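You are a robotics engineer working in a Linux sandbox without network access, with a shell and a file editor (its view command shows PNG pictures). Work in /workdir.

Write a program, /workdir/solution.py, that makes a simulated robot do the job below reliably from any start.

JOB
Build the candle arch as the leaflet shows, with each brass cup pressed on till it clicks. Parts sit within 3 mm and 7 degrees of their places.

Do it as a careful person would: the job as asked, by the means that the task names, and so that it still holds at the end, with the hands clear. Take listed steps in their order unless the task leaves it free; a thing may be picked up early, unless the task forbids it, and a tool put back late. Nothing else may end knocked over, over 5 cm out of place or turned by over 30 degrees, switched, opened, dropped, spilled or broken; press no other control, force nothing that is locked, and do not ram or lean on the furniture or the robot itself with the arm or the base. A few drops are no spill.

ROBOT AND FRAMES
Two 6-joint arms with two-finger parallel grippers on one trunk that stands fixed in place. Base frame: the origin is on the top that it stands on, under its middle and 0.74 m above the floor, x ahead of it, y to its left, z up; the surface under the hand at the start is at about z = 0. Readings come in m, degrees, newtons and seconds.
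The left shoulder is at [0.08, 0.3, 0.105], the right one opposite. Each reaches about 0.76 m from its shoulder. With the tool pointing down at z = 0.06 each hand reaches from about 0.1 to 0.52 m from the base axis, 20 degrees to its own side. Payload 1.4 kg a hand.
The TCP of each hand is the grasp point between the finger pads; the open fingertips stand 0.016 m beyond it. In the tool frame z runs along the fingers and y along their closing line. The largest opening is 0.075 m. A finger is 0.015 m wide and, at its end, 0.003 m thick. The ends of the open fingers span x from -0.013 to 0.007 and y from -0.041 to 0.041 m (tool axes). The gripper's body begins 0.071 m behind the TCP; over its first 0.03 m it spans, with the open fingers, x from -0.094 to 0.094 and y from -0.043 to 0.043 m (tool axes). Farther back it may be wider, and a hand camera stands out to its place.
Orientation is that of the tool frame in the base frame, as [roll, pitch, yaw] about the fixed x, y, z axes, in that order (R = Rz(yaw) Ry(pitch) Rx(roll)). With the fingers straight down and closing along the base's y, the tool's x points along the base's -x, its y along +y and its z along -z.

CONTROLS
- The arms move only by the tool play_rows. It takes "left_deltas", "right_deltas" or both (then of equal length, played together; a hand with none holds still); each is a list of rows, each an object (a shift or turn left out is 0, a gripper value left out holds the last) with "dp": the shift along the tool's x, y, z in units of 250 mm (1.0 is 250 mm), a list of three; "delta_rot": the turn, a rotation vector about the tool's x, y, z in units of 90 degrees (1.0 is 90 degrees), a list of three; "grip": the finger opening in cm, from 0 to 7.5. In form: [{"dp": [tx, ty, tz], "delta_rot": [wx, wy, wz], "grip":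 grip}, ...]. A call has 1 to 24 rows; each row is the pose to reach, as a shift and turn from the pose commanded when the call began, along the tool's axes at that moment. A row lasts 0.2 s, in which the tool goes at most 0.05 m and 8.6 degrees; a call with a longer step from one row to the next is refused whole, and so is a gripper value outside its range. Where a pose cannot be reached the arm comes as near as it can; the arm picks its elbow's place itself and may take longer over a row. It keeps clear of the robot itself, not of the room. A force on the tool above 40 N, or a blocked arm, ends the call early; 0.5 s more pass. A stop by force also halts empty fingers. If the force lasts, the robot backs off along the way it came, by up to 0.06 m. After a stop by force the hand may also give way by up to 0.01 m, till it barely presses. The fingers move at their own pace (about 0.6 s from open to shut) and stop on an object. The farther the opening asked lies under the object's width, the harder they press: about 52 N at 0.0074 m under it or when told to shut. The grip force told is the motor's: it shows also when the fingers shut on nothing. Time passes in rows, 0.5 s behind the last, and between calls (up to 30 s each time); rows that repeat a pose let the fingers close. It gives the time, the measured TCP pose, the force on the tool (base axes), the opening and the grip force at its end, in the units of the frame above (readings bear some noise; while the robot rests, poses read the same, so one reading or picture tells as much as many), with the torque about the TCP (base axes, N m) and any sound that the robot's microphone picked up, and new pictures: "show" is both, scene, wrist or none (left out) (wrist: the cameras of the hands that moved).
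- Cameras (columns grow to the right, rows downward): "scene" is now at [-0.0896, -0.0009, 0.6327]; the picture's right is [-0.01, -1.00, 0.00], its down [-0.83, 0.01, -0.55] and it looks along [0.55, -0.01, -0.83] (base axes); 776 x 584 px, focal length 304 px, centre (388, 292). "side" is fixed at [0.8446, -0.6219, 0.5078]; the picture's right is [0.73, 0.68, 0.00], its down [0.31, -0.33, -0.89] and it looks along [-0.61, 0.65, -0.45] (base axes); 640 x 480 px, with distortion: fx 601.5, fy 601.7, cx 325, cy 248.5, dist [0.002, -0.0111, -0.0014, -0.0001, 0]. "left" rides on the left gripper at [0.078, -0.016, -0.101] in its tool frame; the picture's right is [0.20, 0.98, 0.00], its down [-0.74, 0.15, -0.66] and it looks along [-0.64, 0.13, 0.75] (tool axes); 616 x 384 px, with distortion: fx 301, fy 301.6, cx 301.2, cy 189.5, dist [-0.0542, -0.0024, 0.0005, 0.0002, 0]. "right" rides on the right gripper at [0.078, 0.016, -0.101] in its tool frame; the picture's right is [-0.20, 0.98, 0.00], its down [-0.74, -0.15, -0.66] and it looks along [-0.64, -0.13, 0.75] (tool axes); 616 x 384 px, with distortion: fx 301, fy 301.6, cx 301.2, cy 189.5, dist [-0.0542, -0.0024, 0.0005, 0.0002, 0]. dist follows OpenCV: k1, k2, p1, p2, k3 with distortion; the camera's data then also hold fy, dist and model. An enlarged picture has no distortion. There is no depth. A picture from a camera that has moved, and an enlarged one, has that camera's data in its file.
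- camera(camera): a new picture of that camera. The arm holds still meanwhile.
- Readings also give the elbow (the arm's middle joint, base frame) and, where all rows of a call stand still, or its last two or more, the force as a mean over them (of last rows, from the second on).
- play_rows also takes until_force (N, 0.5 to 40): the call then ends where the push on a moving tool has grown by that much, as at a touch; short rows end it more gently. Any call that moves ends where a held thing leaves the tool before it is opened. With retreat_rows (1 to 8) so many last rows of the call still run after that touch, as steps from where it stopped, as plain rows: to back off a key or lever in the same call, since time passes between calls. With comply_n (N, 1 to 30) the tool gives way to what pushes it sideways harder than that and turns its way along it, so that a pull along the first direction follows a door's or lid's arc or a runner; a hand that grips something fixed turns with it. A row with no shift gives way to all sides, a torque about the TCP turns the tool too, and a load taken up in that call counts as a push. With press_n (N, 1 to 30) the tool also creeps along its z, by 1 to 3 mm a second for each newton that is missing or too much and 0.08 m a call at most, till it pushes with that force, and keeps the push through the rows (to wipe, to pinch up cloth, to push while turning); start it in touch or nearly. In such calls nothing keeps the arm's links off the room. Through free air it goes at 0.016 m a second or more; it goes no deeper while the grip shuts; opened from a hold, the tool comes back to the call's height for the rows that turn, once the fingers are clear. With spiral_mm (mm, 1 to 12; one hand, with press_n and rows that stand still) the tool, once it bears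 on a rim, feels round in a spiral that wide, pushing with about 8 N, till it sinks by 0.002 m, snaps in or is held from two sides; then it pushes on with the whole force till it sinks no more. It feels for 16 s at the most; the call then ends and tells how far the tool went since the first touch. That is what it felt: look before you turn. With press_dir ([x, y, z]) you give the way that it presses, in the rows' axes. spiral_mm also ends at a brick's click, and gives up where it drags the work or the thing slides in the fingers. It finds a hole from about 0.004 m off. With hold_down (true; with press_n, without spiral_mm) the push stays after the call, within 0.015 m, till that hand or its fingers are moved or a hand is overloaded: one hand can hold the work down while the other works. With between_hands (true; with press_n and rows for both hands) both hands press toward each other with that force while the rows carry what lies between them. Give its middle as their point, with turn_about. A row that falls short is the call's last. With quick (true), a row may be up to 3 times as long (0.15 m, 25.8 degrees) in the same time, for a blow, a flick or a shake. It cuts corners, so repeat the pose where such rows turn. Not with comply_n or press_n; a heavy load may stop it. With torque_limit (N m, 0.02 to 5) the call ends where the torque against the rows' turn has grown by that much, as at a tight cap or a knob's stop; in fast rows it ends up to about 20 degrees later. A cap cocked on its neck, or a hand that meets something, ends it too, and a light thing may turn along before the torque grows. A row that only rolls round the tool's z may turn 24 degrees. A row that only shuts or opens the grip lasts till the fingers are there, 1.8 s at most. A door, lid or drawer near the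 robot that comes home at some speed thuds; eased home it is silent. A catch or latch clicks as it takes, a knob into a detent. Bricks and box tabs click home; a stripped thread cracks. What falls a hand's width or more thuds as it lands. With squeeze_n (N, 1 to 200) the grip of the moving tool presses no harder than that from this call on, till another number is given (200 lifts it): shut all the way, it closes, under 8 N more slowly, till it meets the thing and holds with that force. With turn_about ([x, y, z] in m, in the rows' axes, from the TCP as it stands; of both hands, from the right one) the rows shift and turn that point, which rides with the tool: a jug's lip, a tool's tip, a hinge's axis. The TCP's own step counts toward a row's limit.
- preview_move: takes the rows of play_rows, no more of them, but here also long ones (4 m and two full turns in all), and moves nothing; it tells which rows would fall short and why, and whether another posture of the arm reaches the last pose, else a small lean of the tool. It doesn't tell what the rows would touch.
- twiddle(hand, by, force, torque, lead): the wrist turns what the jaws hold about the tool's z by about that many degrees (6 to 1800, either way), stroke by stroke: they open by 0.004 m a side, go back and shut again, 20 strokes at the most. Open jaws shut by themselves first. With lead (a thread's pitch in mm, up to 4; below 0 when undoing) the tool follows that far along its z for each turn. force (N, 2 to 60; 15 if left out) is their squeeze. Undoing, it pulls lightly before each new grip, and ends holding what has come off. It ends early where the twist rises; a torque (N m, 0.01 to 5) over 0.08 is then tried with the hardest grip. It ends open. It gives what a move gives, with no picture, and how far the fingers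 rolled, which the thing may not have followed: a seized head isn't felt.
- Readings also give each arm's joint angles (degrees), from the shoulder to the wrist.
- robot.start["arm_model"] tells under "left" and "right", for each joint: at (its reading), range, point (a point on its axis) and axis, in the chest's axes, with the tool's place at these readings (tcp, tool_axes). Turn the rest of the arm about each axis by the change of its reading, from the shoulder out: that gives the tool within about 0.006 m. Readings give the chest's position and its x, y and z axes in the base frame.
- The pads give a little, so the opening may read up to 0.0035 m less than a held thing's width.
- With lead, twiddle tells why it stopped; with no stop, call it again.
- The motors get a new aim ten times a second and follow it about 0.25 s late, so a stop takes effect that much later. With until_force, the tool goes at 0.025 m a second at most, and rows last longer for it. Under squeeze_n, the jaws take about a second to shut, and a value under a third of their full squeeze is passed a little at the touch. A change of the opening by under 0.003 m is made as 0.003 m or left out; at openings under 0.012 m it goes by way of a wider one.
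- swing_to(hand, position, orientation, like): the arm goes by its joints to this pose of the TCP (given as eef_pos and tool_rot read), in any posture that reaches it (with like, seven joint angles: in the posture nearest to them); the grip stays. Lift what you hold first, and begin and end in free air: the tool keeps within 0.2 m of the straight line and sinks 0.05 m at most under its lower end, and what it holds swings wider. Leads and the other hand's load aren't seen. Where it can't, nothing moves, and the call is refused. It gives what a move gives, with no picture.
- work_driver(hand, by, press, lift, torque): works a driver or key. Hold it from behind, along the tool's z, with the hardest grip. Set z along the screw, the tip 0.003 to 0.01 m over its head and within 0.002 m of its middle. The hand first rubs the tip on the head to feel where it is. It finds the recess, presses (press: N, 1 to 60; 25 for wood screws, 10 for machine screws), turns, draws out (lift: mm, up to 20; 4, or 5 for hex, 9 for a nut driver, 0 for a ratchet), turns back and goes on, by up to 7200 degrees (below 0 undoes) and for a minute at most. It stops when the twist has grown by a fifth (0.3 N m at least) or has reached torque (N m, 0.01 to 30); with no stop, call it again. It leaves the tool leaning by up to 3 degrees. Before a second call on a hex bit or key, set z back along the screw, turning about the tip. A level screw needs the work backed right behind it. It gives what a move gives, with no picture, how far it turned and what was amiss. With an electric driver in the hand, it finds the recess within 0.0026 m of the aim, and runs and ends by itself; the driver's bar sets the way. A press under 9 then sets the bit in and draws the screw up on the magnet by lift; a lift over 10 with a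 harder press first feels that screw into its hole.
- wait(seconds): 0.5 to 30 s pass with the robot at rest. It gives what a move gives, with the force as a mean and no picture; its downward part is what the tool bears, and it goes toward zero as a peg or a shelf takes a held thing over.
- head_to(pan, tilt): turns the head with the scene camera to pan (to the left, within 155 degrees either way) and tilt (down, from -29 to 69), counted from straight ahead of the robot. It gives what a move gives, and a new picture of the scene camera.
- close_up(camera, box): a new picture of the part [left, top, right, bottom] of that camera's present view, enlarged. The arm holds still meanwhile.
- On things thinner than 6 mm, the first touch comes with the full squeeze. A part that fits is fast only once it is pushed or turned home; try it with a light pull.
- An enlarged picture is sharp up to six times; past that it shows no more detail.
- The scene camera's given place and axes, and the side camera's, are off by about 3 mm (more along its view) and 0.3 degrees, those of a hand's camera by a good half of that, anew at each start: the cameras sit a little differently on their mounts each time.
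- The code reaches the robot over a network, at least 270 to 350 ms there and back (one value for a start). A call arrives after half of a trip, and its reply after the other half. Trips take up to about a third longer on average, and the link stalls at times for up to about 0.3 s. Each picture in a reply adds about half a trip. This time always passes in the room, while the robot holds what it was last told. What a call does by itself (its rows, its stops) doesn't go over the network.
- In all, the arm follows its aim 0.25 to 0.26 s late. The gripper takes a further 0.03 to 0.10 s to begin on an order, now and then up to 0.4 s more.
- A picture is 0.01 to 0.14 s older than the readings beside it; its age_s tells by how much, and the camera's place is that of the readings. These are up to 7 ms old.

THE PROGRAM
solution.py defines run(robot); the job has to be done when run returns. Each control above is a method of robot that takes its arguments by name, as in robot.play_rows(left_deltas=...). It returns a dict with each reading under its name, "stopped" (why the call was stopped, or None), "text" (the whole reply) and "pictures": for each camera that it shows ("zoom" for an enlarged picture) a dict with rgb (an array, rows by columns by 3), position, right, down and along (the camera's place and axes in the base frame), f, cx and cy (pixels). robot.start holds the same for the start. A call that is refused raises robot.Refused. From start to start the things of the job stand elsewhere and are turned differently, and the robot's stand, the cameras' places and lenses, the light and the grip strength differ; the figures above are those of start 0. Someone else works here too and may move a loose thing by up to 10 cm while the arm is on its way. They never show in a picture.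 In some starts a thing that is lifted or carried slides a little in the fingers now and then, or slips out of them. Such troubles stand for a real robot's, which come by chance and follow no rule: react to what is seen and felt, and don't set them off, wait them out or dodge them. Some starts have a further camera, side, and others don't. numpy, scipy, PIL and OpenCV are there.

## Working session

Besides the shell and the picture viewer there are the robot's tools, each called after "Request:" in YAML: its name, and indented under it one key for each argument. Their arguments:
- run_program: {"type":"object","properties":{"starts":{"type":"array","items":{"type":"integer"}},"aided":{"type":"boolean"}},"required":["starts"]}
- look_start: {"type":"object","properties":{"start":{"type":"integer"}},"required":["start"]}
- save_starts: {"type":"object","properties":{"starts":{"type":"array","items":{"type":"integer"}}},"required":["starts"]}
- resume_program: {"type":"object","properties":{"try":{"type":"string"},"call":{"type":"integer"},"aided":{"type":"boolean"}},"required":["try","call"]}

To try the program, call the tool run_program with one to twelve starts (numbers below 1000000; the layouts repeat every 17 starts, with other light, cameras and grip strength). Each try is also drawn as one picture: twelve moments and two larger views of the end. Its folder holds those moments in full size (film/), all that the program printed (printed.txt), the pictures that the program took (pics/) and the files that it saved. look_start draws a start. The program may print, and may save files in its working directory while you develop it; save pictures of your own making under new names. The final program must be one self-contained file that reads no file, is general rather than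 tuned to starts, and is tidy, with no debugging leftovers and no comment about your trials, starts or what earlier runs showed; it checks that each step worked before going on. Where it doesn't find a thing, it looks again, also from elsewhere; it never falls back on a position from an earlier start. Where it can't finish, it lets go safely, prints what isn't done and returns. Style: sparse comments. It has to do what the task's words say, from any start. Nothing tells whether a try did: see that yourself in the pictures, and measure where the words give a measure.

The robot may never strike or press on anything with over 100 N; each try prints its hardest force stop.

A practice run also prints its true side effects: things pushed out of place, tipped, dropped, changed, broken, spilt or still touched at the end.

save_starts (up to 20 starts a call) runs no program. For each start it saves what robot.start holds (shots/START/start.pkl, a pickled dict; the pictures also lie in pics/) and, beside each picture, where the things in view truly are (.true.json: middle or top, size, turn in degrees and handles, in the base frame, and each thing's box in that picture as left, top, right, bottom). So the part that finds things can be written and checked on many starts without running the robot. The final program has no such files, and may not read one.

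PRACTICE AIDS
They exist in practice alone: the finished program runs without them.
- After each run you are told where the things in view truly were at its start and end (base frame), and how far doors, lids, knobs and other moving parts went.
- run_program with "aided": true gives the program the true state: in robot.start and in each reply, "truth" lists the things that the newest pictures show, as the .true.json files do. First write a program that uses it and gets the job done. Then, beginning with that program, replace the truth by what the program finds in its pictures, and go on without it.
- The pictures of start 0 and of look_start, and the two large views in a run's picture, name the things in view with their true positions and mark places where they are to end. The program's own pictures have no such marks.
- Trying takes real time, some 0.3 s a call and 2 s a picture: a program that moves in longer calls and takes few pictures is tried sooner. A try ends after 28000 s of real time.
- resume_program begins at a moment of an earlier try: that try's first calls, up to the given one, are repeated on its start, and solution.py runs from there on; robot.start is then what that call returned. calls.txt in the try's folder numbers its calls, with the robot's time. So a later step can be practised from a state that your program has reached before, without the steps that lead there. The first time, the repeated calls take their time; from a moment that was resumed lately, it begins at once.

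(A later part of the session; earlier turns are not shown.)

```bash
cd /workdir; cat dev/src/30_view.py dev/src/40_fit.py
```

```text
# ---------------------------------------------------------------- pictures

def ramp(value, zero, one):
    return np.clip((value - zero) / (one - zero), 0, 1)


def sample(image, uv):
    flat = uv.reshape(-1, 2).astype(np.float32)
    rows = np.resize(flat, (len(flat) // 4096 + 1, min(4096, max(1, len(flat))), 2))
    values = cv2.remap(image, rows, None, cv2.INTER_LINEAR, borderMode=cv2.BORDER_REPLICATE)
    return values.reshape((-1,) + image.shape[2:])[:len(flat)].reshape(uv.shape[:-1] + image.shape[2:])


def colour_maps(rgb):
    """How much each pixel looks like each material, judged against the wood of the table."""
    r, g, b = np.log(cv2.GaussianBlur(rgb.astype(np.float32), (0, 0), .8) + 8).transpose(2, 0, 1)
    warm, gold = r - g, g - b
    wood = (abs(warm - .3) < .14) & (abs(gold - .38) < .17) & (r > 4.4)
    if wood.mean() > .04:
        cast = np.clip((.29, .37) - np.percentile([warm[wood], gold[wood]], 60, axis=1), -.04, .04)
        warm, gold, r = warm + cast[0], gold + cast[1], r + 5.2 - np.median(r[wood])
    red, brass, pale = ramp(warm - gold, .1, .5), ramp(gold, .55, .9), ramp(warm + gold, .55, .35)
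    maps = {'red': red, 'brass': brass, 'yellow': ramp(gold, .5, .8), 'hole': g / -.6, 'robot': r / -.6,
            'green': ramp(warm, .2, -.12), 'slate': ramp(warm + gold, .5, .15) * ramp(r, 5.3, 5.05),
            'white': pale * ramp(r + 1.5 * np.clip(warm + gold, 0, .25), 4.8, 5.05) * ramp(warm, -.12, -.04),
            'beech': ramp(warm + gold, .15, .35) * (1 - red) * (1 - brass), 'wood': (1 - pale) * (1 - red) * (1 - brass)}
    maps = {colour: image.astype(np.float16) for colour, image in maps.items()}
    return dict(maps, wall=maps['brass'], bore=maps['brass'])


class View(Body):
    """A picture without distortion. `cover` holds the robot's own parts in it."""

    def __init__(self, picture, base, error, parent=None, cover=()):
        super().__init__(base, error, parent)
        self.cover = list(cover)
        self.f, self.centre = picture['f'], np.array([picture['cx'], picture['cy']])
        self.rgb = picture['rgb']
        if 'dist' in picture:
            lens = np.array([[self.f, 0, self.centre[0]], [0, picture['fy'], self.centre[1]], [0, 0, 1]])
            ideal = lens.copy()
            ideal[1, 1] = self.f
            self.rgb = cv2.undistort(self.rgb, lens, np.array(picture['dist']), None, ideal)
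        self.size = np.array(self.rgb.shape[1::-1])
        self.light = cv2.GaussianBlur((self.rgb.astype(np.float32) / 255) ** 2.2, (0, 0), .7)
        self.maps = colour_maps(self.rgb)

    def pixels(self, local):
        return local[..., :2] / np.maximum(local[..., 2:], 1) * self.f + self.centre

    def project(self, points):
        return self.pixels(carry(inverse(self.pose), points))

    def looks(self, colour, uv):
        u, v = np.moveaxis(np.clip(uv + .5, 0, self.size - 1).astype(int), -1, 0)
        return self.maps[colour][v, u].astype(np.float32)

    def contrast(self, colour, uv, across):
        return np.clip(self.looks(colour, uv - across) - self.looks(colour, uv + across), 0, 1)

    def shows(self, uv, margin=2):
        return ((uv >= margin) & (uv <= self.size - 1 - margin)).all(-1)

    def ground(self, uv, z=0):
        pose = self.pose
        rays = np.c_[(uv - self.centre) / self.f, np.ones(len(uv))] @ pose[:3, :3].T
        return pose[:3, 3] + rays * ((z - pose[2, 3]) / np.minimum(rays[:, 2:], -1e-3))


class Drawing:
    """The things as a view should show them, painted piece by piece from far to near."""

    def __init__(self, view, things):
        eye, back = view.pose[:3, 3], inverse(view.pose)
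        self.view, self.pieces = view, []
        for thing in list(things) + view.cover:
            pose = thing.pose
            to_camera, to_world, level = back @ pose, shift(*-eye) @ pose, (eye - pose[:3, 3]) @ pose[:3, 2]
            for k, (colour, points) in enumerate(thing.shape.pieces):
                if thing.sunk:
                    if points[:, 2].max() <= thing.sunk:
                        continue
                    points = np.maximum(points, (-np.inf, -np.inf, thing.sunk))
                middle = points.mean(0)
                x, y, z = to_world[:3, :3] @ ((0, 0, thing.shape.height / 2) if thing.shape in KIT else middle) + to_world[:3, 3]
                far = np.hypot(x, y) + .2 * abs(z) + abs(middle[2] - level) / 1000
                if k < thing.shape.flat:
                    far = 1e5 - 100 * points[:, 2].max() - k
                local = points @ to_camera[:3, :3].T + to_camera[:3, 3]
                ahead = local[:, 2] > 8
                uv = view.pixels(local[ahead]).astype(np.float32)
                if len(uv) > 2 and (uv.max(0) > 0).all() and (uv.min(0) < view.size).all():
                    hull = cv2.convexHull(uv, returnPoints=False).ravel()
                    self.pieces.append((-far if colour != 'robot' else 0, thing, colour, points[ahead][hull], uv[hull]))
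        self.pieces.sort(key=lambda piece: piece[0])
        self.index = np.full(view.size[::-1], -1, np.int16)
        for k, piece in enumerate(self.pieces):
            cv2.fillConvexPoly(self.index, (piece[4] * 16).astype(np.int32), k, shift=4)

    def mask(self, test):
        return np.array([test(piece[1], piece[2]) for piece in self.pieces] + [False])[self.index]

    def edges(self, things):
        """Visible points on the outlines of the things, where the colour changes."""
        view, found = self.view, {}
        colours = np.array([piece[2] for piece in self.pieces] + [''])
        for k, (_, thing, colour, points, uv) in enumerate(self.pieces):
            if thing not in things:
                continue
            run = np.roll(uv, -1, 0) - uv
            way = np.r_[0, np.cumsum(np.minimum(norm(run), 600))]
            count = int(np.clip(way[-1] / 3, 8, 160 if colour in ('green', 'slate') else 50))
            side, share = np.divmod(np.interp((np.arange(count) + .5) * way[-1] / count, way, np.arange(len(way))), 1)
            side = side.astype(int)
            at = points[side] + share[:, None] * (np.roll(points, -1, 0) - points)[side]
            normal, seen = unit(run[side, ::-1] * (1, -1)), view.project(carry(thing.pose, at))
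            u, v = np.clip(seen + .5 + normal * np.array([-1.5, 2.5])[:, None, None], 0, view.size - 1).astype(int).T
            inner, outer = self.index[v, u].T
            keep = view.shows(seen, 5) & (colours[inner] == colour) & (colours[outer] != colour) & (outer < k)
            found.setdefault((thing, colour), []).append(np.c_[at, normal][keep])
        found = {key: np.vstack(rows) for key, rows in found.items()}
        return [Outline(view, *key, rows[:, :3], rows[:, 3:]) for key, rows in found.items() if len(rows)]


class Outline:
    """Edge points of one colour on one thing in one view."""

    def __init__(self, view, thing, colour, points, normal):
        self.view, self.thing, self.colour, self.normal = view, thing, colour, normal
        eye, pose = view.pose, thing.pose
        world = carry(pose, points)
        local = carry(inverse(eye), world)
        self.uv, self.scale = view.pixels(local), view.f / local[:, 2]
        flow = (eye[:3, :2].T - (local[:, :2] / local[:, 2:])[..., None] * eye[:3, 2]) * self.scale[:, None, None]
        self.flows = {thing: np.concatenate([flow, np.cross((world - pose[:3, 3])[:, None], flow)], -1),
                      view: -np.concatenate([flow, np.cross((world - eye[:3, 3])[:, None], flow)], -1)}

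    def match(self, reach):
        """How many pixels out the real edge lies, and how sure that is."""
        view, normal = self.view, self.normal[:, None]
        reach = np.maximum(2.5, reach * self.scale)[:, None]
        steps = np.arange(-np.ceil(reach.max()) - 2, np.ceil(reach.max()) + 2.1, .5)
        line = self.uv[:, None] + normal * steps[:, None]
        profile = sum(sample(view.light, line + k * normal[..., ::-1] * (1, -1)) for k in (-1, 0, 1)) / 3
        slope = norm(profile[:, 3:] - profile[:, :-3]) / (norm(profile).mean(1, keepdims=True) + .01)
        steps, line = steps[1:-2] + .25, line[:, 1:-2] + normal / 4
        right = view.contrast(self.colour, line, 2.2 * normal) + .3 * (self.colour in ('beech', 'white', 'wall', 'bore'))
        peak = (slope >= np.roll(slope, 1, 1)) & (slope > np.roll(slope, -1, 1)) & (abs(steps) <= reach)
        score = peak * ramp(slope, .04, .14) * ramp(right, .12, .45)
        rows, best = np.arange(len(line)), (score * np.sqrt(slope) * np.exp(-(steps / reach) ** 2)).argmax(1)
        best = np.clip(best, 1, len(steps) - 2)
        before, top, after = (slope[rows, best + k] for k in (-1, 0, 1))
        miss = steps[best] + np.clip((before - after) / np.minimum(before - 2 * top + after, -1e-6) / 4, -.5, .5)
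        return miss, score[rows, best]
# ---------------------------------------------------------------- fitting

RANDOM = np.random.default_rng(0)


def climb(score, seeds, spread, rounds=5, count=400, shrink=.6):
    """Random search around the best seeds so far. Gives the best point and its score."""
    spread, values = np.array(spread, float), score(seeds)
    for _ in range(rounds):
        best = np.argsort(-values)[:8]
        tries = seeds[RANDOM.choice(best, count)] + RANDOM.normal(size=(count, len(spread))) * spread
        seeds, values = np.vstack([seeds[best], tries]), np.r_[values[best], score(tries)]
        spread *= shrink
    return seeds[values.argmax()], values.max()


class Fit:
    """Adjusts unknowns until the outlines of the things lie on the edges in the views."""

    def __init__(self, views, things, unknowns, others=()):
        self.views, self.things = views, things
        self.scene = [thing for thing in dict.fromkeys([*things, *others]) if thing.shape.colour != 'robot']
        self.free = [(u, k) for u in dict.fromkeys(unknowns) for k in np.flatnonzero(u.sigma)]
        self.support, self.spread = {}, None

    def value(self):
        return np.array([u.value[k] / u.sigma[k] for u, k in self.free])

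    def step(self, change):
        for (u, k), amount in zip(self.free, change):
            u.value[k] += amount * u.sigma[k]

    def basis(self, body):
        pose, unknowns, basis = body.pose, body.unknowns, np.zeros((6, len(self.free)))
        for column, (u, k) in enumerate(self.free):
            if u in unknowns:
                u.value[k] += .01 * u.sigma[k]
                basis[:, column] = offset(pose, body.pose) / .01
                u.value[k] -= .01 * u.sigma[k]
        return basis

    def outlines(self):
        """Each outline, with the pixels that its points move for each unknown."""
        outlines = [o for view in self.views for o in Drawing(view, self.scene).edges(self.things)]
        bases = {body: self.basis(body) for body in {body for o in outlines for body in o.flows}}
        return [(o, sum(flow @ bases[body] for body, flow in o.flows.items())) for o in outlines]

    def search(self, *widths):
        """Coarse search, with edges taken as that many mm wide in turn."""
        spread = 1.
        for width in widths:
            outlines = self.outlines()
            thin, value = 1 + sum(len(o.uv) for o, _ in outlines) // 700, self.value()

            def score(changes):
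                total = -.002 * ((value + changes) ** 2).sum(1)
                for o, flow in outlines:
                    uv = o.uv[::thin] + np.einsum('nik,ck->cni', flow[::thin], changes, optimize=True)
                    across = (o.normal * np.maximum(2, width * o.scale)[:, None])[::thin]
                    total += o.view.contrast(o.colour, uv, across).sum(1) * thin / points
                return total
            points = sum(len(o.uv) for o, _ in outlines)
            seeds = np.vstack([0 * value, RANDOM.normal(size=(900, len(value))) * spread])
            self.step(climb(score, seeds, [spread / 2.5] * len(value), 3, 300)[0])
            spread /= 3
        return self

    def refine(self, *reaches):
        """Least squares, looking for each edge within that many mm in turn."""
        for reach in reaches:
            outlines = self.outlines()
            self.support = {}
            if not outlines:
                break
            slope = np.vstack([np.einsum('ni,nik->nk', o.normal, flow) for o, flow in outlines])
            miss, sure = np.hstack([o.match(reach) for o, _ in outlines])
            scale = np.hstack([o.scale for o, _ in outlines])
            noise, slack = np.hypot(1, .45 * scale), np.hypot(.9, .4 * reach * scale)
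            value, change = self.value(), np.zeros(len(self.free))
            for _ in range(6):
                weight = sure / (1 + ((miss - slope @ change) / slack) ** 2) ** 2
                pull = slope.T * (weight / noise ** 2)
                self.spread = np.linalg.inv(pull @ slope + np.eye(len(value)))
                change = self.spread @ (pull @ miss - value)
            self.step(change)
            close = sure * (abs(miss - slope @ change) < np.hypot(1.3, .6 * scale))
            for (o, _), hits in zip(outlines, np.split(close, np.cumsum([len(o.uv) for o, _ in outlines]))):
                self.support[o.view, o.thing, o.colour] = hits
        return self

    def hits(self, thing=None, view=None, colour=None):
        return np.hstack([[]] + [hits for key, hits in self.support.items()
                                 if all(a is None or a == b for a, b in zip((view, thing, colour), key))])

    def share(self, *which, **named):
        """The share of the expected edge points that was found."""
        hits = self.hits(*which, **named)
        return hits.sum() / (len(hits) + 4)

    def denies(self, thing):
        return len(self.hits(thing)) > 15 and self.share(thing) < .33

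    def doubt(self, body):
        basis = self.basis(body)
        return basis @ self.spread @ basis.T
```

```bash
cd /workdir; cat dev/src/50_arm.py dev/src/60_world.py
```

```text
# ---------------------------------------------------------------- arms

GAIN = np.array([1, 1, 1, 1, .985, 1])
STIFFNESS = np.array([330, 300, 350, 28, 15, 15]) * 1000
SLACK = np.array([.03, .08, .06, .15, .16, .16]) * DEG
FINGER_BALLS = np.array([(x, thick / 2, z, thick / 2) for z, thick, back, count in (
    (14.5, 3, -7, 3), (7, 3.6, -12, 3), (-1, 4.6, -19, 3), (-10, 6.5, -27, 3), (-21, 10, -37, 3), (-33, 15, -49, 3), (-50, 22, -65, 3))
    for x in np.linspace(7 - thick / 2, back + thick / 2, count)])
PALM_BALLS = np.array([(x, y, -83, 18) for x in (-80, -56, -32, -8) for y in (-29, 0, 29)] + [(-44, 0, -125, 34)])
LIMB_BALLS = ((1, [(0, 0, 264, 50)]), (2, [(60, 0, 60, 42), (150, 0, 60, 38), (245, 0, 60, 44)]), (4, [(0, 0, 0, 40), (0, 0, 52, 38)]))


def camera_pose(picture):
    return frame(np.c_[picture['right'], picture['down'], picture['along']], np.array(picture['position']) * 1000)


class Posture(Body):
    """The tool of an arm at one reading."""

    def __init__(self, arm):
        super().__init__(None, Unknown(*np.array([.1, .12, .12, .25, .2, .15]) * DEG), arm.stand)
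        self.read, self.zero, self.known_for = arm.read, arm.zero, None

    @property
    def local(self):
        q = self.read * GAIN + self.zero.value + self.error.value
        if not np.array_equal(q, self.known_for):
            self.known_for, self.base = q, chain(q)[-1]
        return self.base

    @property
    def unknowns(self):
        return [self.zero] + super().unknowns


class Arm:
    """One arm. Its angles q are as read; its poses are corrected by what the pictures have told."""

    def __init__(self, robot, hand, side):
        self.robot, self.hand, self.side, self.reading = robot, hand, side, robot.start
        self.home = shift(60, 300 * side)
        self.stand = Body(nudged(self.home, (0, 0, 0, 0, -DEG, 0)), Unknown(12, 2.5, 2, .25 * DEG, .5 * DEG, .05 * DEG))
        self.zero = Unknown(*np.array([.4, .7, .4, 2.8, 1.5, 3.2]) * DEG)
        self.mount = wobble(1.8, 1.8, .15, .15)
        self.eye = inverse(self.home @ chain(self.read)[-1]) @ camera_pose(robot.start['pictures'][hand])
        self.goal, self.slack, self.push = self.read, np.zeros(6), np.zeros(6)
        self.posture, self.opening = Posture(self), self.gap
        self.load = self.grasp = self.width = self.hold = None
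        self.clicked = False
        self.parked = np.array([135 * side, 15, -30, 80, 0, 0]) * DEG
        self.neighbour = Thing(UPPER_ARM, shift(60, -300 * side) @ chain(self.parked * (-1, 1, 1, 1, 1, 1))[1])

    @property
    def read(self):
        axes = Rotation.from_euler('xyz', self.reading[f'{self.hand}_tool_rot'], degrees=True).as_matrix()
        return solve(inverse(self.home) @ frame(axes, np.array(self.reading[f'{self.hand}_eef_pos']) * 1000))

    @property
    def gap(self):
        return self.reading[f'{self.hand}_finger_gap'] * 1000

    @property
    def force(self):
        return np.array(self.reading[f'{self.hand}_wrist_force'])

    @property
    def tool(self):
        return self.frames(self.read)[-1]

    @property
    def in_hand(self):
        return inverse(self.posture.pose) @ self.load.pose

    def frames(self, q):
        stand = self.stand.pose
        return [stand @ f for f in chain(q * GAIN + self.zero.value + self.posture.error.value)]

    def angles(self, tool):
        return (solve(inverse(self.stand.pose) @ tool) - self.zero.value - self.posture.error.value) / GAIN

    def margin(self, q):
        """Degrees to the nearest joint limit."""
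        spare = np.minimum(q + np.minimum(self.zero.value, 0) - LIMITS[0], LIMITS[1] - q - np.maximum(self.zero.value, 0))
        return np.nan_to_num(spare.min(-1) / DEG, nan=-90)

    def hand_balls(self, opening):
        """Balls that fill the hand, in the tool frame, for one or more openings."""
        fingers = FINGER_BALLS + np.multiply.outer(opening, [[0, .5, 0, 0]])
        camera = [(*point(self.eye), 19), (50, -11 * self.side, -106, 10), (25, -6 * self.side, -110, 10)]
        rest = np.broadcast_to(np.vstack([PALM_BALLS, camera]), fingers.shape[:-2] + (len(PALM_BALLS) + 3, 4))
        return np.concatenate([fingers, fingers * (1, -1, 1, 1), rest], -2)

    def room(self, q, balls, things):
        """How clear the arm and the balls on its tool are of the things, the table and its own upper arm."""
        frames = self.frames(q)
        hand = carry_balls(frames[-1], balls)
        whole = np.concatenate([hand] + [carry_balls(frames[j], np.array(limb, float)) for j, limb in LIMB_BALLS], -2)
        x, y, z = np.moveaxis(carry(inverse(frames[1]), hand[..., :3]), -1, 0)
        own = np.sqrt(x ** 2 + y ** 2 + (z - np.clip(z, 0, 264)) ** 2) - 45 - hand[..., 3]
        return np.minimum.reduce([clearance(whole, things + [self.neighbour]), own.min(-1), 2 * (whole[..., 2] - whole[..., 3]).min(-1)])

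    def rows(self, goals, last_push):
        """Rows to the goals, each a little beyond, to overcome the joints' friction."""
        back, rows = inverse(chain(self.goal + self.slack + self.push)[-1]), []
        for goal, push in zip(goals, np.linspace(self.push, last_push, len(goals) + 1)[1:]):
            self.slack = np.clip(self.slack + 10 * (goal - self.goal), -SLACK, SLACK)
            self.goal, self.push = goal, push
            step = offset(np.eye(4), back @ chain(goal + self.slack + push)[-1])
            rows.append({'dp': (step[:3] / 250).tolist(), 'delta_rot': (step[3:] / (90 * DEG)).tolist(), 'grip': self.opening / 10})
        return rows

    def play(self, goals, push=np.zeros(6), **options):
        """Moves through the goals. Tells whether a touch that was asked for ended the move."""
        for k in range(0, len(goals), 24):
            try:
                self.reading = self.robot.play_rows(**{f'{self.hand}_deltas': self.rows(goals[k:k + 24], push)}, **options)
            except self.robot.Refused as why:
                self.rebase()
                raise Trouble(f'a move was refused: {why}')
            stopped = self.reading['stopped']
            self.clicked |= any(sound in self.reading.get('heard', '') for sound in ('snap', 'click'))
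            if self.reading.get('heard') or stopped and 'as was asked' not in stopped: print('  !!', self.reading.get('heard'), stopped)  #dbg
            if stopped:
                self.rebase()
            if self.load and self.gap < self.width - 6:
                raise Trouble(f'the {self.load.shape.name} left the fingers')
            if stopped and 'until_force' not in options:
                raise Trouble(f'the {self.hand} arm was stopped: {stopped}')
            if stopped:
                return True
        return False

    def rebase(self):
        """Takes the reading for the commanded pose, as holds in free air and after a stop."""
        self.goal, self.push = self.read, np.zeros(6)

    def paced(self, fine, pace=42):
        """Picks goals from a fine path, at most `pace` mm apart."""
        poses = chain(fine)[-1]
        step = offset(poses[:-1], poses[1:])
        spent = np.r_[0, np.cumsum(np.maximum(norm(step[:, :3]) / pace, norm(step[:, 3:]) / (7 * DEG)) + 1e-9)]
        marks = np.linspace(0, spent[-1], int(np.ceil(spent[-1])) + 1)[1:]
        return np.column_stack([np.interp(marks, spent, angle) for angle in fine.T])

    def glide(self, tool, pace=12, **options):
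        """Moves the tool in a straight line."""
        start = self.frames(self.goal)[-1]
        fine = self.angles(np.array([nudged(start, share * offset(start, tool)) for share in np.linspace(0, 1, 12)]))
        if self.margin(fine[-1]) < -1 or np.isnan(fine).any():
            raise Trouble('a pose is out of reach')
        return self.play(self.paced(fine, pace), **options)

    def settle(self, tool, within=.8):
        """Brings the tool to a pose in free air, correcting what the soft joints leave over."""
        for _ in range(4):
            self.rebase()
            self.glide(tool)
            miss = offset(self.tool, tool)
            if norm(miss[:2]) < within and abs(miss[2]) < 2 * within:
                break

    def grip(self, opening):
        self.opening = opening
        self.play([self.goal] * 2)

    def press(self, force):
        """Leans on the goal with a force, by leading each joint as far as it will give."""
        frames = self.frames(self.goal)
        push = jacobian(frames, point(frames[-1] @ self.in_hand)).T @ force / STIFFNESS
        self.play([self.goal] * (2 + int(abs(push - self.push).max() / DEG)), push)

    def look(self, box=None):
        """A view from the hand's camera, of all that it sees or enlarged."""
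        if box is None:
            picture = self.robot.camera(camera=self.hand)['pictures'][self.hand]
        else:
            picture = self.robot.close_up(camera=self.hand, box=box)['pictures']['zoom']
        if not np.array_equal(self.posture.read, self.read):
            self.posture = Posture(self)
        if self.load:
            self.hold.parent.parent = self.posture
        cover = [Thing(finger, shift(y=side * self.gap / 2), parent=self.posture) for side, finger in FINGERS.items()]
        return View(picture, self.eye, self.mount, self.posture, cover + [Thing(PALM, np.eye(4), parent=self.posture)])
# ---------------------------------------------------------------- finding things

def ring(length, width, z):
    points = block(0, 0, length, width, z)
    return points[(abs(points[:, 0]) > length / 2 - 1) | (abs(points[:, 1]) > width / 2 - 1)]


def on_leaflet(points):
    return carry(LEAFLET_LEAN @ shift(z=151) @ turn(Y, -90 * DEG), points)


TRAY_LOOKS = [('slate', 1, block(0, 0, 225, 195, 8)), ('wood', .7, ring(265, 235, 4))]
LOOKS = {FOOT: [('green', 1, block(0, 0, 290, 75, 28)), ('wood', 1, ring(345, 130, 12))],
         WOOD_TRAY: TRAY_LOOKS, CANDLE_TRAY: TRAY_LOOKS,
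         LEAFLET: [('white', 1, on_leaflet(block(0, 0, 290, 413, 0))), ('white', 1, on_leaflet(ring(296, 419, 0))),
                   ('white', -1, on_leaflet(ring(320, 443, 0)))],
         BASKET: [('white', 1, ring(258, 160, 72)), ('yellow', 1, block(0, 0, 130, 70, 75)), ('white', -.5, ring(290, 192, 72)),
                  ('wood', -1, ring(258, 160, 72)), ('wood', .5, ring(290, 192, 72)), ('wood', -.5, ring(240, 145, 8))]}
ENDS = {SHORT: 9, MEDIUM: 9, TALL: 9, CANDLE: -3}
NOWHERE = shift(-5000)
SPOTS = np.column_stack(grid(np.arange(-40, 660, 7.), np.arange(-760, 761, 7.), (10, 22, 40, 60)))
GOLD = 'brass', 'wall', 'bore', 'yellow'
ALIKE = {'brass': GOLD, 'yellow': GOLD, 'red': ('red',), 'white': ('white',)}


def locate(view, template, apart):
    """The best place on the table for a template of (colour, weight, points), away from the given things."""
    back = inverse(view.pose)

    def score(where):
        pose = shift(where[:, 0], where[:, 1]) @ turn(Z, where[:, 2])
        to_camera, total = back @ pose, 0
        for colour, weight, points in template:
            uv = view.pixels(carry(to_camera, points))
            total = total + weight * np.where(view.shows(uv), view.looks(colour, uv), .5).mean(1)
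        for thing in apart:
            inside = abs(carry(inverse(thing.pose) @ pose, template[0][2])[..., :2]) < thing.shape.solids[0][1][:2]
            total = total - 3 * inside.all(-1).mean(1)
        return total
    seeds = np.column_stack(grid(np.arange(140, 660, 20), np.arange(-840, 841, 20), np.arange(-90, 90, 12) * DEG))
    (x, y, yaw), value = climb(score, seeds, (9, 9, 5 * DEG))
    return shift(x, y) @ turn(Z, yaw), value


def evidence(view, colour, known):
    """Per pixel: 1 for the colour where no known thing explains it, -2 for another colour in plain sight."""
    drawing = Drawing(view, known)
    explained = drawing.mask(lambda thing, shown: shown in ALIKE[colour] + ('robot', 'other'))
    unsure = drawing.mask(lambda thing, shown: not thing.shape.flat) | (view.maps['white'] > .4)
    image = 3 * ramp(view.maps[colour].astype(np.float32), .1, .7) - 2
    image[unsure] = np.maximum(image[unsure], 0)
    image[cv2.dilate(explained.astype(np.uint8), np.ones((5, 5))) > 0] = 0
    u, v = np.meshgrid(*map(np.arange, view.size), sparse=True)
    x, y = (u - view.centre[0]) / view.f, (v - view.centre[1]) / view.f
    steep = -(x * view.pose[2, 0] + y * view.pose[2, 1] + view.pose[2, 2]) / np.sqrt(1 + x * x + y * y)
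    return np.pad(image * ramp(steep, .35, .55), 1)


def weigh(images, points):
    """The evidence of all views for each point."""
    total = 0
    for view, image in images.items():
        u, v = np.moveaxis(np.clip(view.project(points) + 1.5, 0, view.size + 1).astype(int), -1, 0)
        total = total + image[v, u]
    return total


class World:
    """What is known of the things on the table."""

    def __init__(self, arms):
        self.robot = [Thing(POLE, shift(40) @ turn(Y, -11.7 * DEG))] + [Thing(PLINTH, arm.home) for arm in arms]
        self.fixtures = {shape: Thing(shape, NOWHERE) for shape in LOOKS}
        self.parts = [Thing(shape, shift(x, y, TRAY_TOP), parent=self.fixtures[tray], sunk=tray.height - TRAY_TOP)
                      for tray in STOCK for shape, (x, y) in STOCK[tray]]

    @property
    def things(self):
        return list(self.fixtures.values()) + self.parts

    def obstacles(self, without=None):
        return [thing for thing in self.things + self.robot if thing is not without]

    def forget(self, part):
        self.parts = [other for other in self.parts if other is not part]

    def missing(self):
        return [shape for shape, count in KIT.items() if sum(part.shape is shape for part in self.parts) < count]

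    def floor(self, points):
        """The height of the table, tray or foot under each point."""
        height = np.zeros(points.shape[:-1])
        for thing in self.fixtures.values():
            if thing.shape.flat:
                middle, half, _ = thing.shape.solids[0]
                over = (abs(carry(inverse(thing.pose), points)[..., :2]) < half[:2]).all(-1)
                height[over] = middle[2] + half[2]
        return height

    def resting(self, shape, where):
        """Poses of a part with its middle at (x, y) and turned by (heading, tilt, spin), let down on what is below."""
        x, y, yaw, tilt, spin = where.T
        pose = shift(x, y) @ turn(Z, yaw) @ turn(X, tilt) @ turn(Z, spin) @ shift(z=-shape.height / 2)
        points = carry(pose, shape.points[::1 + len(shape.points) // 130])
        return raised(pose, (self.floor(points) - points[..., 2]).max(-1))

    def sink(self, part):
        """Notes how deep a part stands in a hole."""
        rims = [carry(thing.pose, points).mean(0) - point(part.pose) for thing in self.things
                for colour, points in thing.shape.pieces if colour in ('hole', 'bore')]
        part.sunk = max([0] + [rim[2] for rim in rims if norm(rim[:2]) < 4 and rim[2] < 20 and lean(part.pose) < .2])

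    def find_fixtures(self, scene, tiles):
        """Finds the foot, trays, leaflet and basket. What stands in them goes with them."""
        found = []
        for shape, thing in self.fixtures.items():
            if shape.flat:
                places = [locate(scene, LOOKS[shape], found)[0]]
                if shape is WOOD_TRAY:
                    places.append(locate(scene, LOOKS[shape], found + [Thing(shape, places[0])])[0])
                poses = [thing.pose] + [place @ turn(Z, angle) for place in places for angle in (0, np.pi)]
                tried = [self.try_fixture(thing, pose, tiles) for pose in poses]
                print('fixture', shape.name, np.round([t[1] for t in tried], 2))  #dbg
                pose, score = max(tried, key=lambda entry: entry[1])
            else:
                pose, score = locate(scene, LOOKS[shape], found)
                print('fixture', shape.name, round(score, 2))  #dbg
                pose = pose @ LEAFLET_LEAN if shape is LEAFLET else pose
            thing.put(pose if score > .7 else NOWHERE, wobble(4, 0, 0, 1))
            found.append(thing)

    def try_fixture(self, thing, pose, views):
        thing.put(pose, wobble(6, 0, 0, 2))
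        stock = [part for part in self.parts if part.parent is thing]
        fit = Fit(views, [thing] + stock, [thing.error], self.things).refine(6, 3, 1.5)
        marks = fit.share(thing, colour='hole') + fit.share(thing, colour='beech') + sum(map(fit.share, stock)) / 4
        return thing.pose, marks + fit.share(thing)

    def find_parts(self, views, seats):
        """Adds the missing parts that the views show, loose or in the open seats. Gives the places that want a closer look."""
        doubtful = []
        for colour in ALIKE:
            spots, refusals = np.vstack([SPOTS] + [point(seat.pose, z=seat.depth + 8) for seat in seats]), 0
            while refusals < 4 and (shapes := [shape for shape in self.missing() if shape.colour == colour]):
                images = {view: evidence(view, colour, self.things) for view in views}
                weights = weigh(images, spots)
                if weights.max() < .7:
                    break
                best = spots[weights.argmax()]
                blob = spots[(weights > .5 * weights.max()) & (norm(spots - best) < 50)]
                images = {view: images[view] for view in closest(views, best)}
                guesses = [guess for shape in shapes for guess in self.guesses(images, shape, blob)]
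                guesses += [(max(guess[0] for guess in guesses), seat.shape, raised(seat.pose, height), True) for seat in seats
                            for height in (0, 6) if seat.shape in shapes and norm((point(seat.pose) - best)[:2]) < 40]
                share, part = self.best_guess(images, guesses)
                if share > .45:
                    self.parts.append(part)
                else:
                    spots, refusals = spots[norm((spots - best)[:, :2]) > 40], refusals + 1
                if share < .55 or lean(part.pose) > .15:
                    doubtful.append(part.middle)
        return doubtful

    def guesses(self, images, shape, blob):
        """Poses in which a shape best fills a blob of colour: one for each way to rest, and some leaning."""
        body = [np.vstack([points, (points + np.roll(points, 24, 0)) / 2]) for shown, points in shape.pieces if shown != 'beech']
        body = np.vstack([.93 * points + .07 * points.mean(0) for points in body])
        body = body[np.linspace(0, len(body) - 1, 71).astype(int)]
        area = np.ptp(body, axis=0)[[0, 2]].prod() / 1000
        for low, high in [(rest, rest) for rest in shape.rests] + [(.2, .8), (.6, 1.9)]:
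            def poses(where):
                x, y, yaw, tilt, spin, lift = where.T
                where = np.c_[x, y, yaw, np.clip(tilt, low, high), np.round(spin / np.pi * 2) * np.pi / 2]
                return raised(self.resting(shape, where), np.clip(lift, -6, 8) * (high > low))
            seeds = RANDOM.uniform((-15, -15, 0, low, 0, -4), (15, 15, 2 * np.pi, high, 1, 5), (700, 6))
            seeds[:, :2] += blob[RANDOM.choice(len(blob), 700), :2]
            where, value = climb(lambda where: weigh(images, carry(poses(where), body)).mean(1) * area,
                                 seeds, (5, 5, .4, .25, .2, 3), 7, 150, .7)
            yield value, shape, poses(where[None])[0], low == high

    def best_guess(self, images, guesses):
        """Fits the better guesses to the edges, both ways round, and jogs them while none fits well."""
        tried, best = [], max(guess[0] for guess in guesses)

        def attempt(shape, pose, stable):
            part = Thing(shape, pose, wobble(3, .7, 1, 6) if stable else wobble(4, 3, 10, 10))
            self.sink(part)
            fit = Fit(list(images), [part], [part.error], self.things).refine(5, 3, 2, 1.2, 1)
            share = fit.share() * .75 + fit.share(colour='beech' if shape.colour == 'red' else None) * .25
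            points = carry(part.pose, shape.points)
            buried = max(0, (self.floor(points) - points[:, 2]).max() - part.sunk - 1.5)
            tried.append(((fit.hits() - .3).sum() * (1 if stable else .85) / (1 + (buried / 3) ** 2), share, part))
            tried.sort(key=lambda entry: -entry[0])
            print('    fit', shape.name, part.middle.round(1), round(lean(part.pose) / DEG), round(heading(part.pose, Z) / DEG), round(fit.share(), 2), round(share, 2), round(buried, 1))  #dbg
        for value, shape, pose, stable in guesses:
            if value >= best - .3 * abs(best):
                attempt(shape, pose, stable)
                if lean(pose) > .3 and shape in ENDS:
                    attempt(shape, pose @ shift(z=shape.height + ENDS[shape]) @ turn(X, np.pi), stable)
        for _ in range(24):
            if not .25 < tried[0][1] < .58:
                break
            part = tried[RANDOM.integers(min(4, len(tried)))][2]
            middle = shift(z=part.shape.height / 2)
            jog = RANDOM.normal(size=6) * np.repeat([2, 8 / part.shape.size], 3)
            attempt(part.shape, nudged(part.pose @ middle, jog) @ inverse(middle), False)
        print('   BEST', tried[0][2].shape.name, tried[0][2].middle.round(1), round(lean(tried[0][2].pose) / DEG), [(round(t[1], 2), round(t[0], 1), round(lean(t[2].pose) / DEG)) for t in tried[:4]], len(tried))  #dbg
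        return tried[0][1:]


def closest(views, at, count=6):
    """The views that show a place largest and from well above."""
    showing = [view for view in views if view.shows(view.project([at]), 10)[0]]
    return sorted(showing, key=lambda view: norm(point(view.pose) - at) ** 2 / (view.pose[2, 3] - at[2]) / view.f)[:count]


def calibrate(arm, views, marks, others):
    """Finds how the arm's readings are off, from its views of known things."""
    seen = []
    for view in views:
        posture = view.parent
        posture.zero = Unknown(*np.array([1, 1, 1, 3, 2, 4]) * DEG)
        fit = Fit([view], marks, [posture.zero], others).search(14, 7, 3)
        if fit.refine(5, 3, 2, 1.2).share() > .45:
            spread = fit.doubt(view) + np.diag([1, 1, 1, 2e-5, 2e-5, 2e-5])
            seen.append((view, view.pose, np.linalg.inv(np.linalg.cholesky(spread))))
        posture.zero = arm.zero
    fit, misses = Fit([], [], [arm.zero, arm.stand.error, arm.mount]), np.zeros(len(seen))
    for _ in range(8 if seen else 0):
        weights = [white / (1 + miss / 4) for (_, _, white), miss in zip(seen, misses)]
        slope = np.vstack([weight @ fit.basis(view) for (view, _, _), weight in zip(seen, weights)])
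        miss = np.hstack([weight @ offset(view.pose, pose) for (view, pose, _), weight in zip(seen, weights)])
        fit.step(np.linalg.solve(slope.T @ slope + np.eye(len(fit.free)), slope.T @ miss - fit.value()))
        misses = [norm(white @ offset(view.pose, pose)) for view, pose, white in seen]
    print('calibrate', arm.hand, len(views), np.round(misses, 1), (arm.zero.value / DEG).round(1), arm.stand.error.value[:3].round(1))  #dbg
    return [view for (view, _, _), miss in zip(seen, misses) if miss < 7]
```

```bash
cd /workdir; cat dev/src/70_plan.py
```

```text
# ---------------------------------------------------------------- planning

LIFT, SPARE, RELAY = 42, 12, 12


class Grasps:
    """The ways to hold a shape: poses of the tool in the part's frame, each for any of the shape's spins."""

    def __init__(self, shape, arm):
        choice, tilt, depth = grid(range(len(shape.grips)), np.arange(-172.5, 181, 7.5) * DEG, (10, 13))
        height, width, spin = np.array(shape.grips, float)[choice].T
        pinch = shift(z=height) @ turn(Z, spin * DEG)
        tool = pinch @ turn(Y, -tilt) @ DOWN @ shift(1, 0, -depth)
        part = [Thing(shape, np.eye(4))]
        balls = carry_balls(tool, arm.hand_balls(width + SPARE))
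        fits = (clearance(balls, part) > 1.5) & (clearance(balls[:, 2 * len(FINGER_BALLS):], part) > 8)
        self.shape, self.pinch, self.tool, self.width = shape, pinch[fits], tool[fits], width[fits]
        self.cost = (.5 * choice + .5 * (depth > 10) + (np.sin(tilt) / .6) ** 2)[fits]
        self.back = np.maximum(35, shape.height - height + 24)[fits]

    def table(self, arm, pose, things):
        """For each grasp of the part at this pose: its cost, and the tool's pose at the best spin."""
        tools = pose @ self.shape.spins @ self.tool[:, None]
        costs = np.full(tools.shape[:2], np.inf)
        g, s = np.nonzero(tools[..., 2, 2] < -.3)
        keep = arm.margin(arm.angles(tools[g, s])) > 1.5
        g, s = g[keep], s[keep]
        tool, back = tools[g, s], self.back[g]
        q = arm.angles(np.array([tool, tool @ shift(z=-back / 2), tool @ shift(z=-back), raised(tool, LIFT / 2), raised(tool, LIFT)]))
        margin = arm.margin(q).min(0)
        keep = margin > 1
        if keep.any():
            g, s, q, margin, tool = g[keep], s[keep], q[:, keep], margin[keep], tool[keep]
            room = np.minimum(arm.room(q[:3], arm.hand_balls(self.width[g] + SPARE), things).min(0),
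                              arm.room(q[3:], arm.hand_balls(self.width[g]), things).min(0))
            cost = 6 / margin + .6 * (q[0, :, 4] ** 2 + q[0, :, 5] ** 2 / 2) + (tool[:, 2, 1] / .3) ** 2
            cost += (np.maximum(0, -42 - q[..., 2].min(0) / DEG) / 9) ** 2
            costs[g, s] = np.where(room > 0, cost + (np.maximum(0, 9 - room) / 2) ** 2, np.inf)
        return costs.min(1) + self.cost / 2, tools[np.arange(len(tools)), costs.argmin(1)]


class Planner:
    """Finds how to bring a part to a pose, if need be by putting it down and gripping anew. With no pose, any free spot will do."""

    def __init__(self, world, arms, shape, goal):
        self.world, self.arms, self.grasps = world, arms, Grasps(shape, arms[0])
        self.seat, self.stops, self.rests = None if goal is None else self.tables(goal), [], list(shape.rests)
        if goal is None:
            self.widen()

    def tables(self, pose, part=None):
        return [self.grasps.table(arm, pose, self.world.obstacles(part)) for arm in self.arms]

    def free_spots(self):
        spots = np.column_stack(grid(np.arange(150, 480, 20.), np.arange(-440, 441, 20.), [20], [0]))
        room = clearance(spots[:, None], self.world.obstacles(), 75) - abs(spots[:, 1]) / 25
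        chosen = []
        for k in np.argsort(-room):
            if room[k] > 25 and len(chosen) < 10 and all(norm(spots[k] - spot) > 70 for spot in chosen):
                chosen.append(spots[k])
        return chosen

    def widen(self):
        """Adds the places where the part could be put down in one more way."""
        shape, tilt = self.grasps.shape, self.rests.pop(0)
        yaws = np.arange(8 if tilt else 4 if len(shape.spins) == 2 else 1) * 45 * DEG
        for x, y, _, _ in self.free_spots():
            for pose in self.world.resting(shape, np.array([(x, y, yaw, tilt, 0) for yaw in yaws])):
                self.stops.append(self.tables(pose))

    def onward(self):
        """For each arm and grasp: what is left to pay, and the stop to go to next, or -1 for the goal."""
        stops = np.array([[cost for cost, _ in tables] for tables in self.stops]).reshape(-1, 2, len(self.grasps.cost))
        if self.seat is None:
            return stops.min(0), stops.argmin(0)
        left = direct = np.array([cost for cost, _ in self.seat])
        for _ in range(3):
            options = np.concatenate([[direct], stops + (stops + left).min((1, 2), keepdims=True) + RELAY])
            left = options.min(0)
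        return left, options.argmin(0) - 1

    def best(self, first):
        """The cheapest way on, given the cost of starting with each (part, arm, grasp)."""
        while True:
            left, stop = self.onward()
            total = first + left
            if not self.rests or total.min() < (4 if self.stops else 1.5) * RELAY:
                break
            self.widen()
        if not np.isfinite(total.min()):
            raise Trouble(f'there is no way to bring a {self.grasps.shape.name} to its place')
        part, a, g = np.unravel_index(total.argmin(), total.shape)
        print('plan', self.arms[a].hand, g, 'cost', total.min().round(1), 'relay' if stop[a, g] >= 0 else 'direct')  #dbg
        tables = self.stops[stop[a, g]] if stop[a, g] >= 0 else self.seat
        return part, a, g, stop[a, g] >= 0, tables[a][1][g]


def hoisted(q, angle):
    """The arm drawn up about its shoulder."""
    q = q - (0, angle, 0, 0, 0, 0)
    q[3] = max(q[3], min(q[3] + angle, 80 * DEG))
    return q


def overhead(q):
    return np.array([q[0], -10 * DEG, 0, 75 * DEG, 0, 0])


def legs(*corners):
    return np.vstack([np.linspace(a, b, count) for a, b, count in zip(corners, corners[1:], (10, 36, 10))])


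def travel(arm, goal, things, anyway=False):
    """Takes the arm to the joint angles over all things, slowly where it is near them."""
    arm.rebase()
    balls = arm.hand_balls(arm.gap)
    if arm.load:
        balls = np.vstack([balls, carry_balls(arm.in_hand, arm.load.shape.balls)])
    ups, downs = ([hoisted(q, angle * DEG) for angle in (0, 6, 13, 22, 35)] + [overhead(q)] for q in (arm.goal, goal))
    paths = np.array([legs(arm.goal, up, down, goal) for up in ups for down in downs])
    room, tools = arm.room(paths, balls, things), arm.frames(paths)[-1]
    at, low = tools[..., :3, 3], carry(tools, balls[:, :3])[..., 2].min(-1)
    away = [at - at[:, :1], at - at[:, -1:]]
    wanted = np.minimum(30, np.minimum(room[:, :1] + norm(away[0]) / 5, room[:, -1:] + norm(away[1]) / 5))
    height = np.minimum(125, np.minimum(low[:, :1] + norm(away[0][..., :2]), low[:, -1:] + norm(away[1][..., :2])))
    cost = (wanted - room).max(1) + (height - low).max(1) / 8 + abs(np.diff(paths, axis=1)).sum((1, 2))
    cost += 100 * (arm.margin(paths).min(1) < min(0, arm.margin(arm.goal), arm.margin(goal)) - .1)
    k = cost.argmin()
    print('    travel', arm.hand, k, room[k, [0, -1]].round(), room[k].min().round(), cost[k].round(1))  #dbg
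    if room[k].min() < min(3, room[k, 0], room[k, -1]) - 3 and not anyway:
        raise Trouble(f'the {arm.hand} arm finds no free way')
    arm.play(arm.paced(paths[k], np.clip(1.1 * room[k, 1:], 12, 40)))
```

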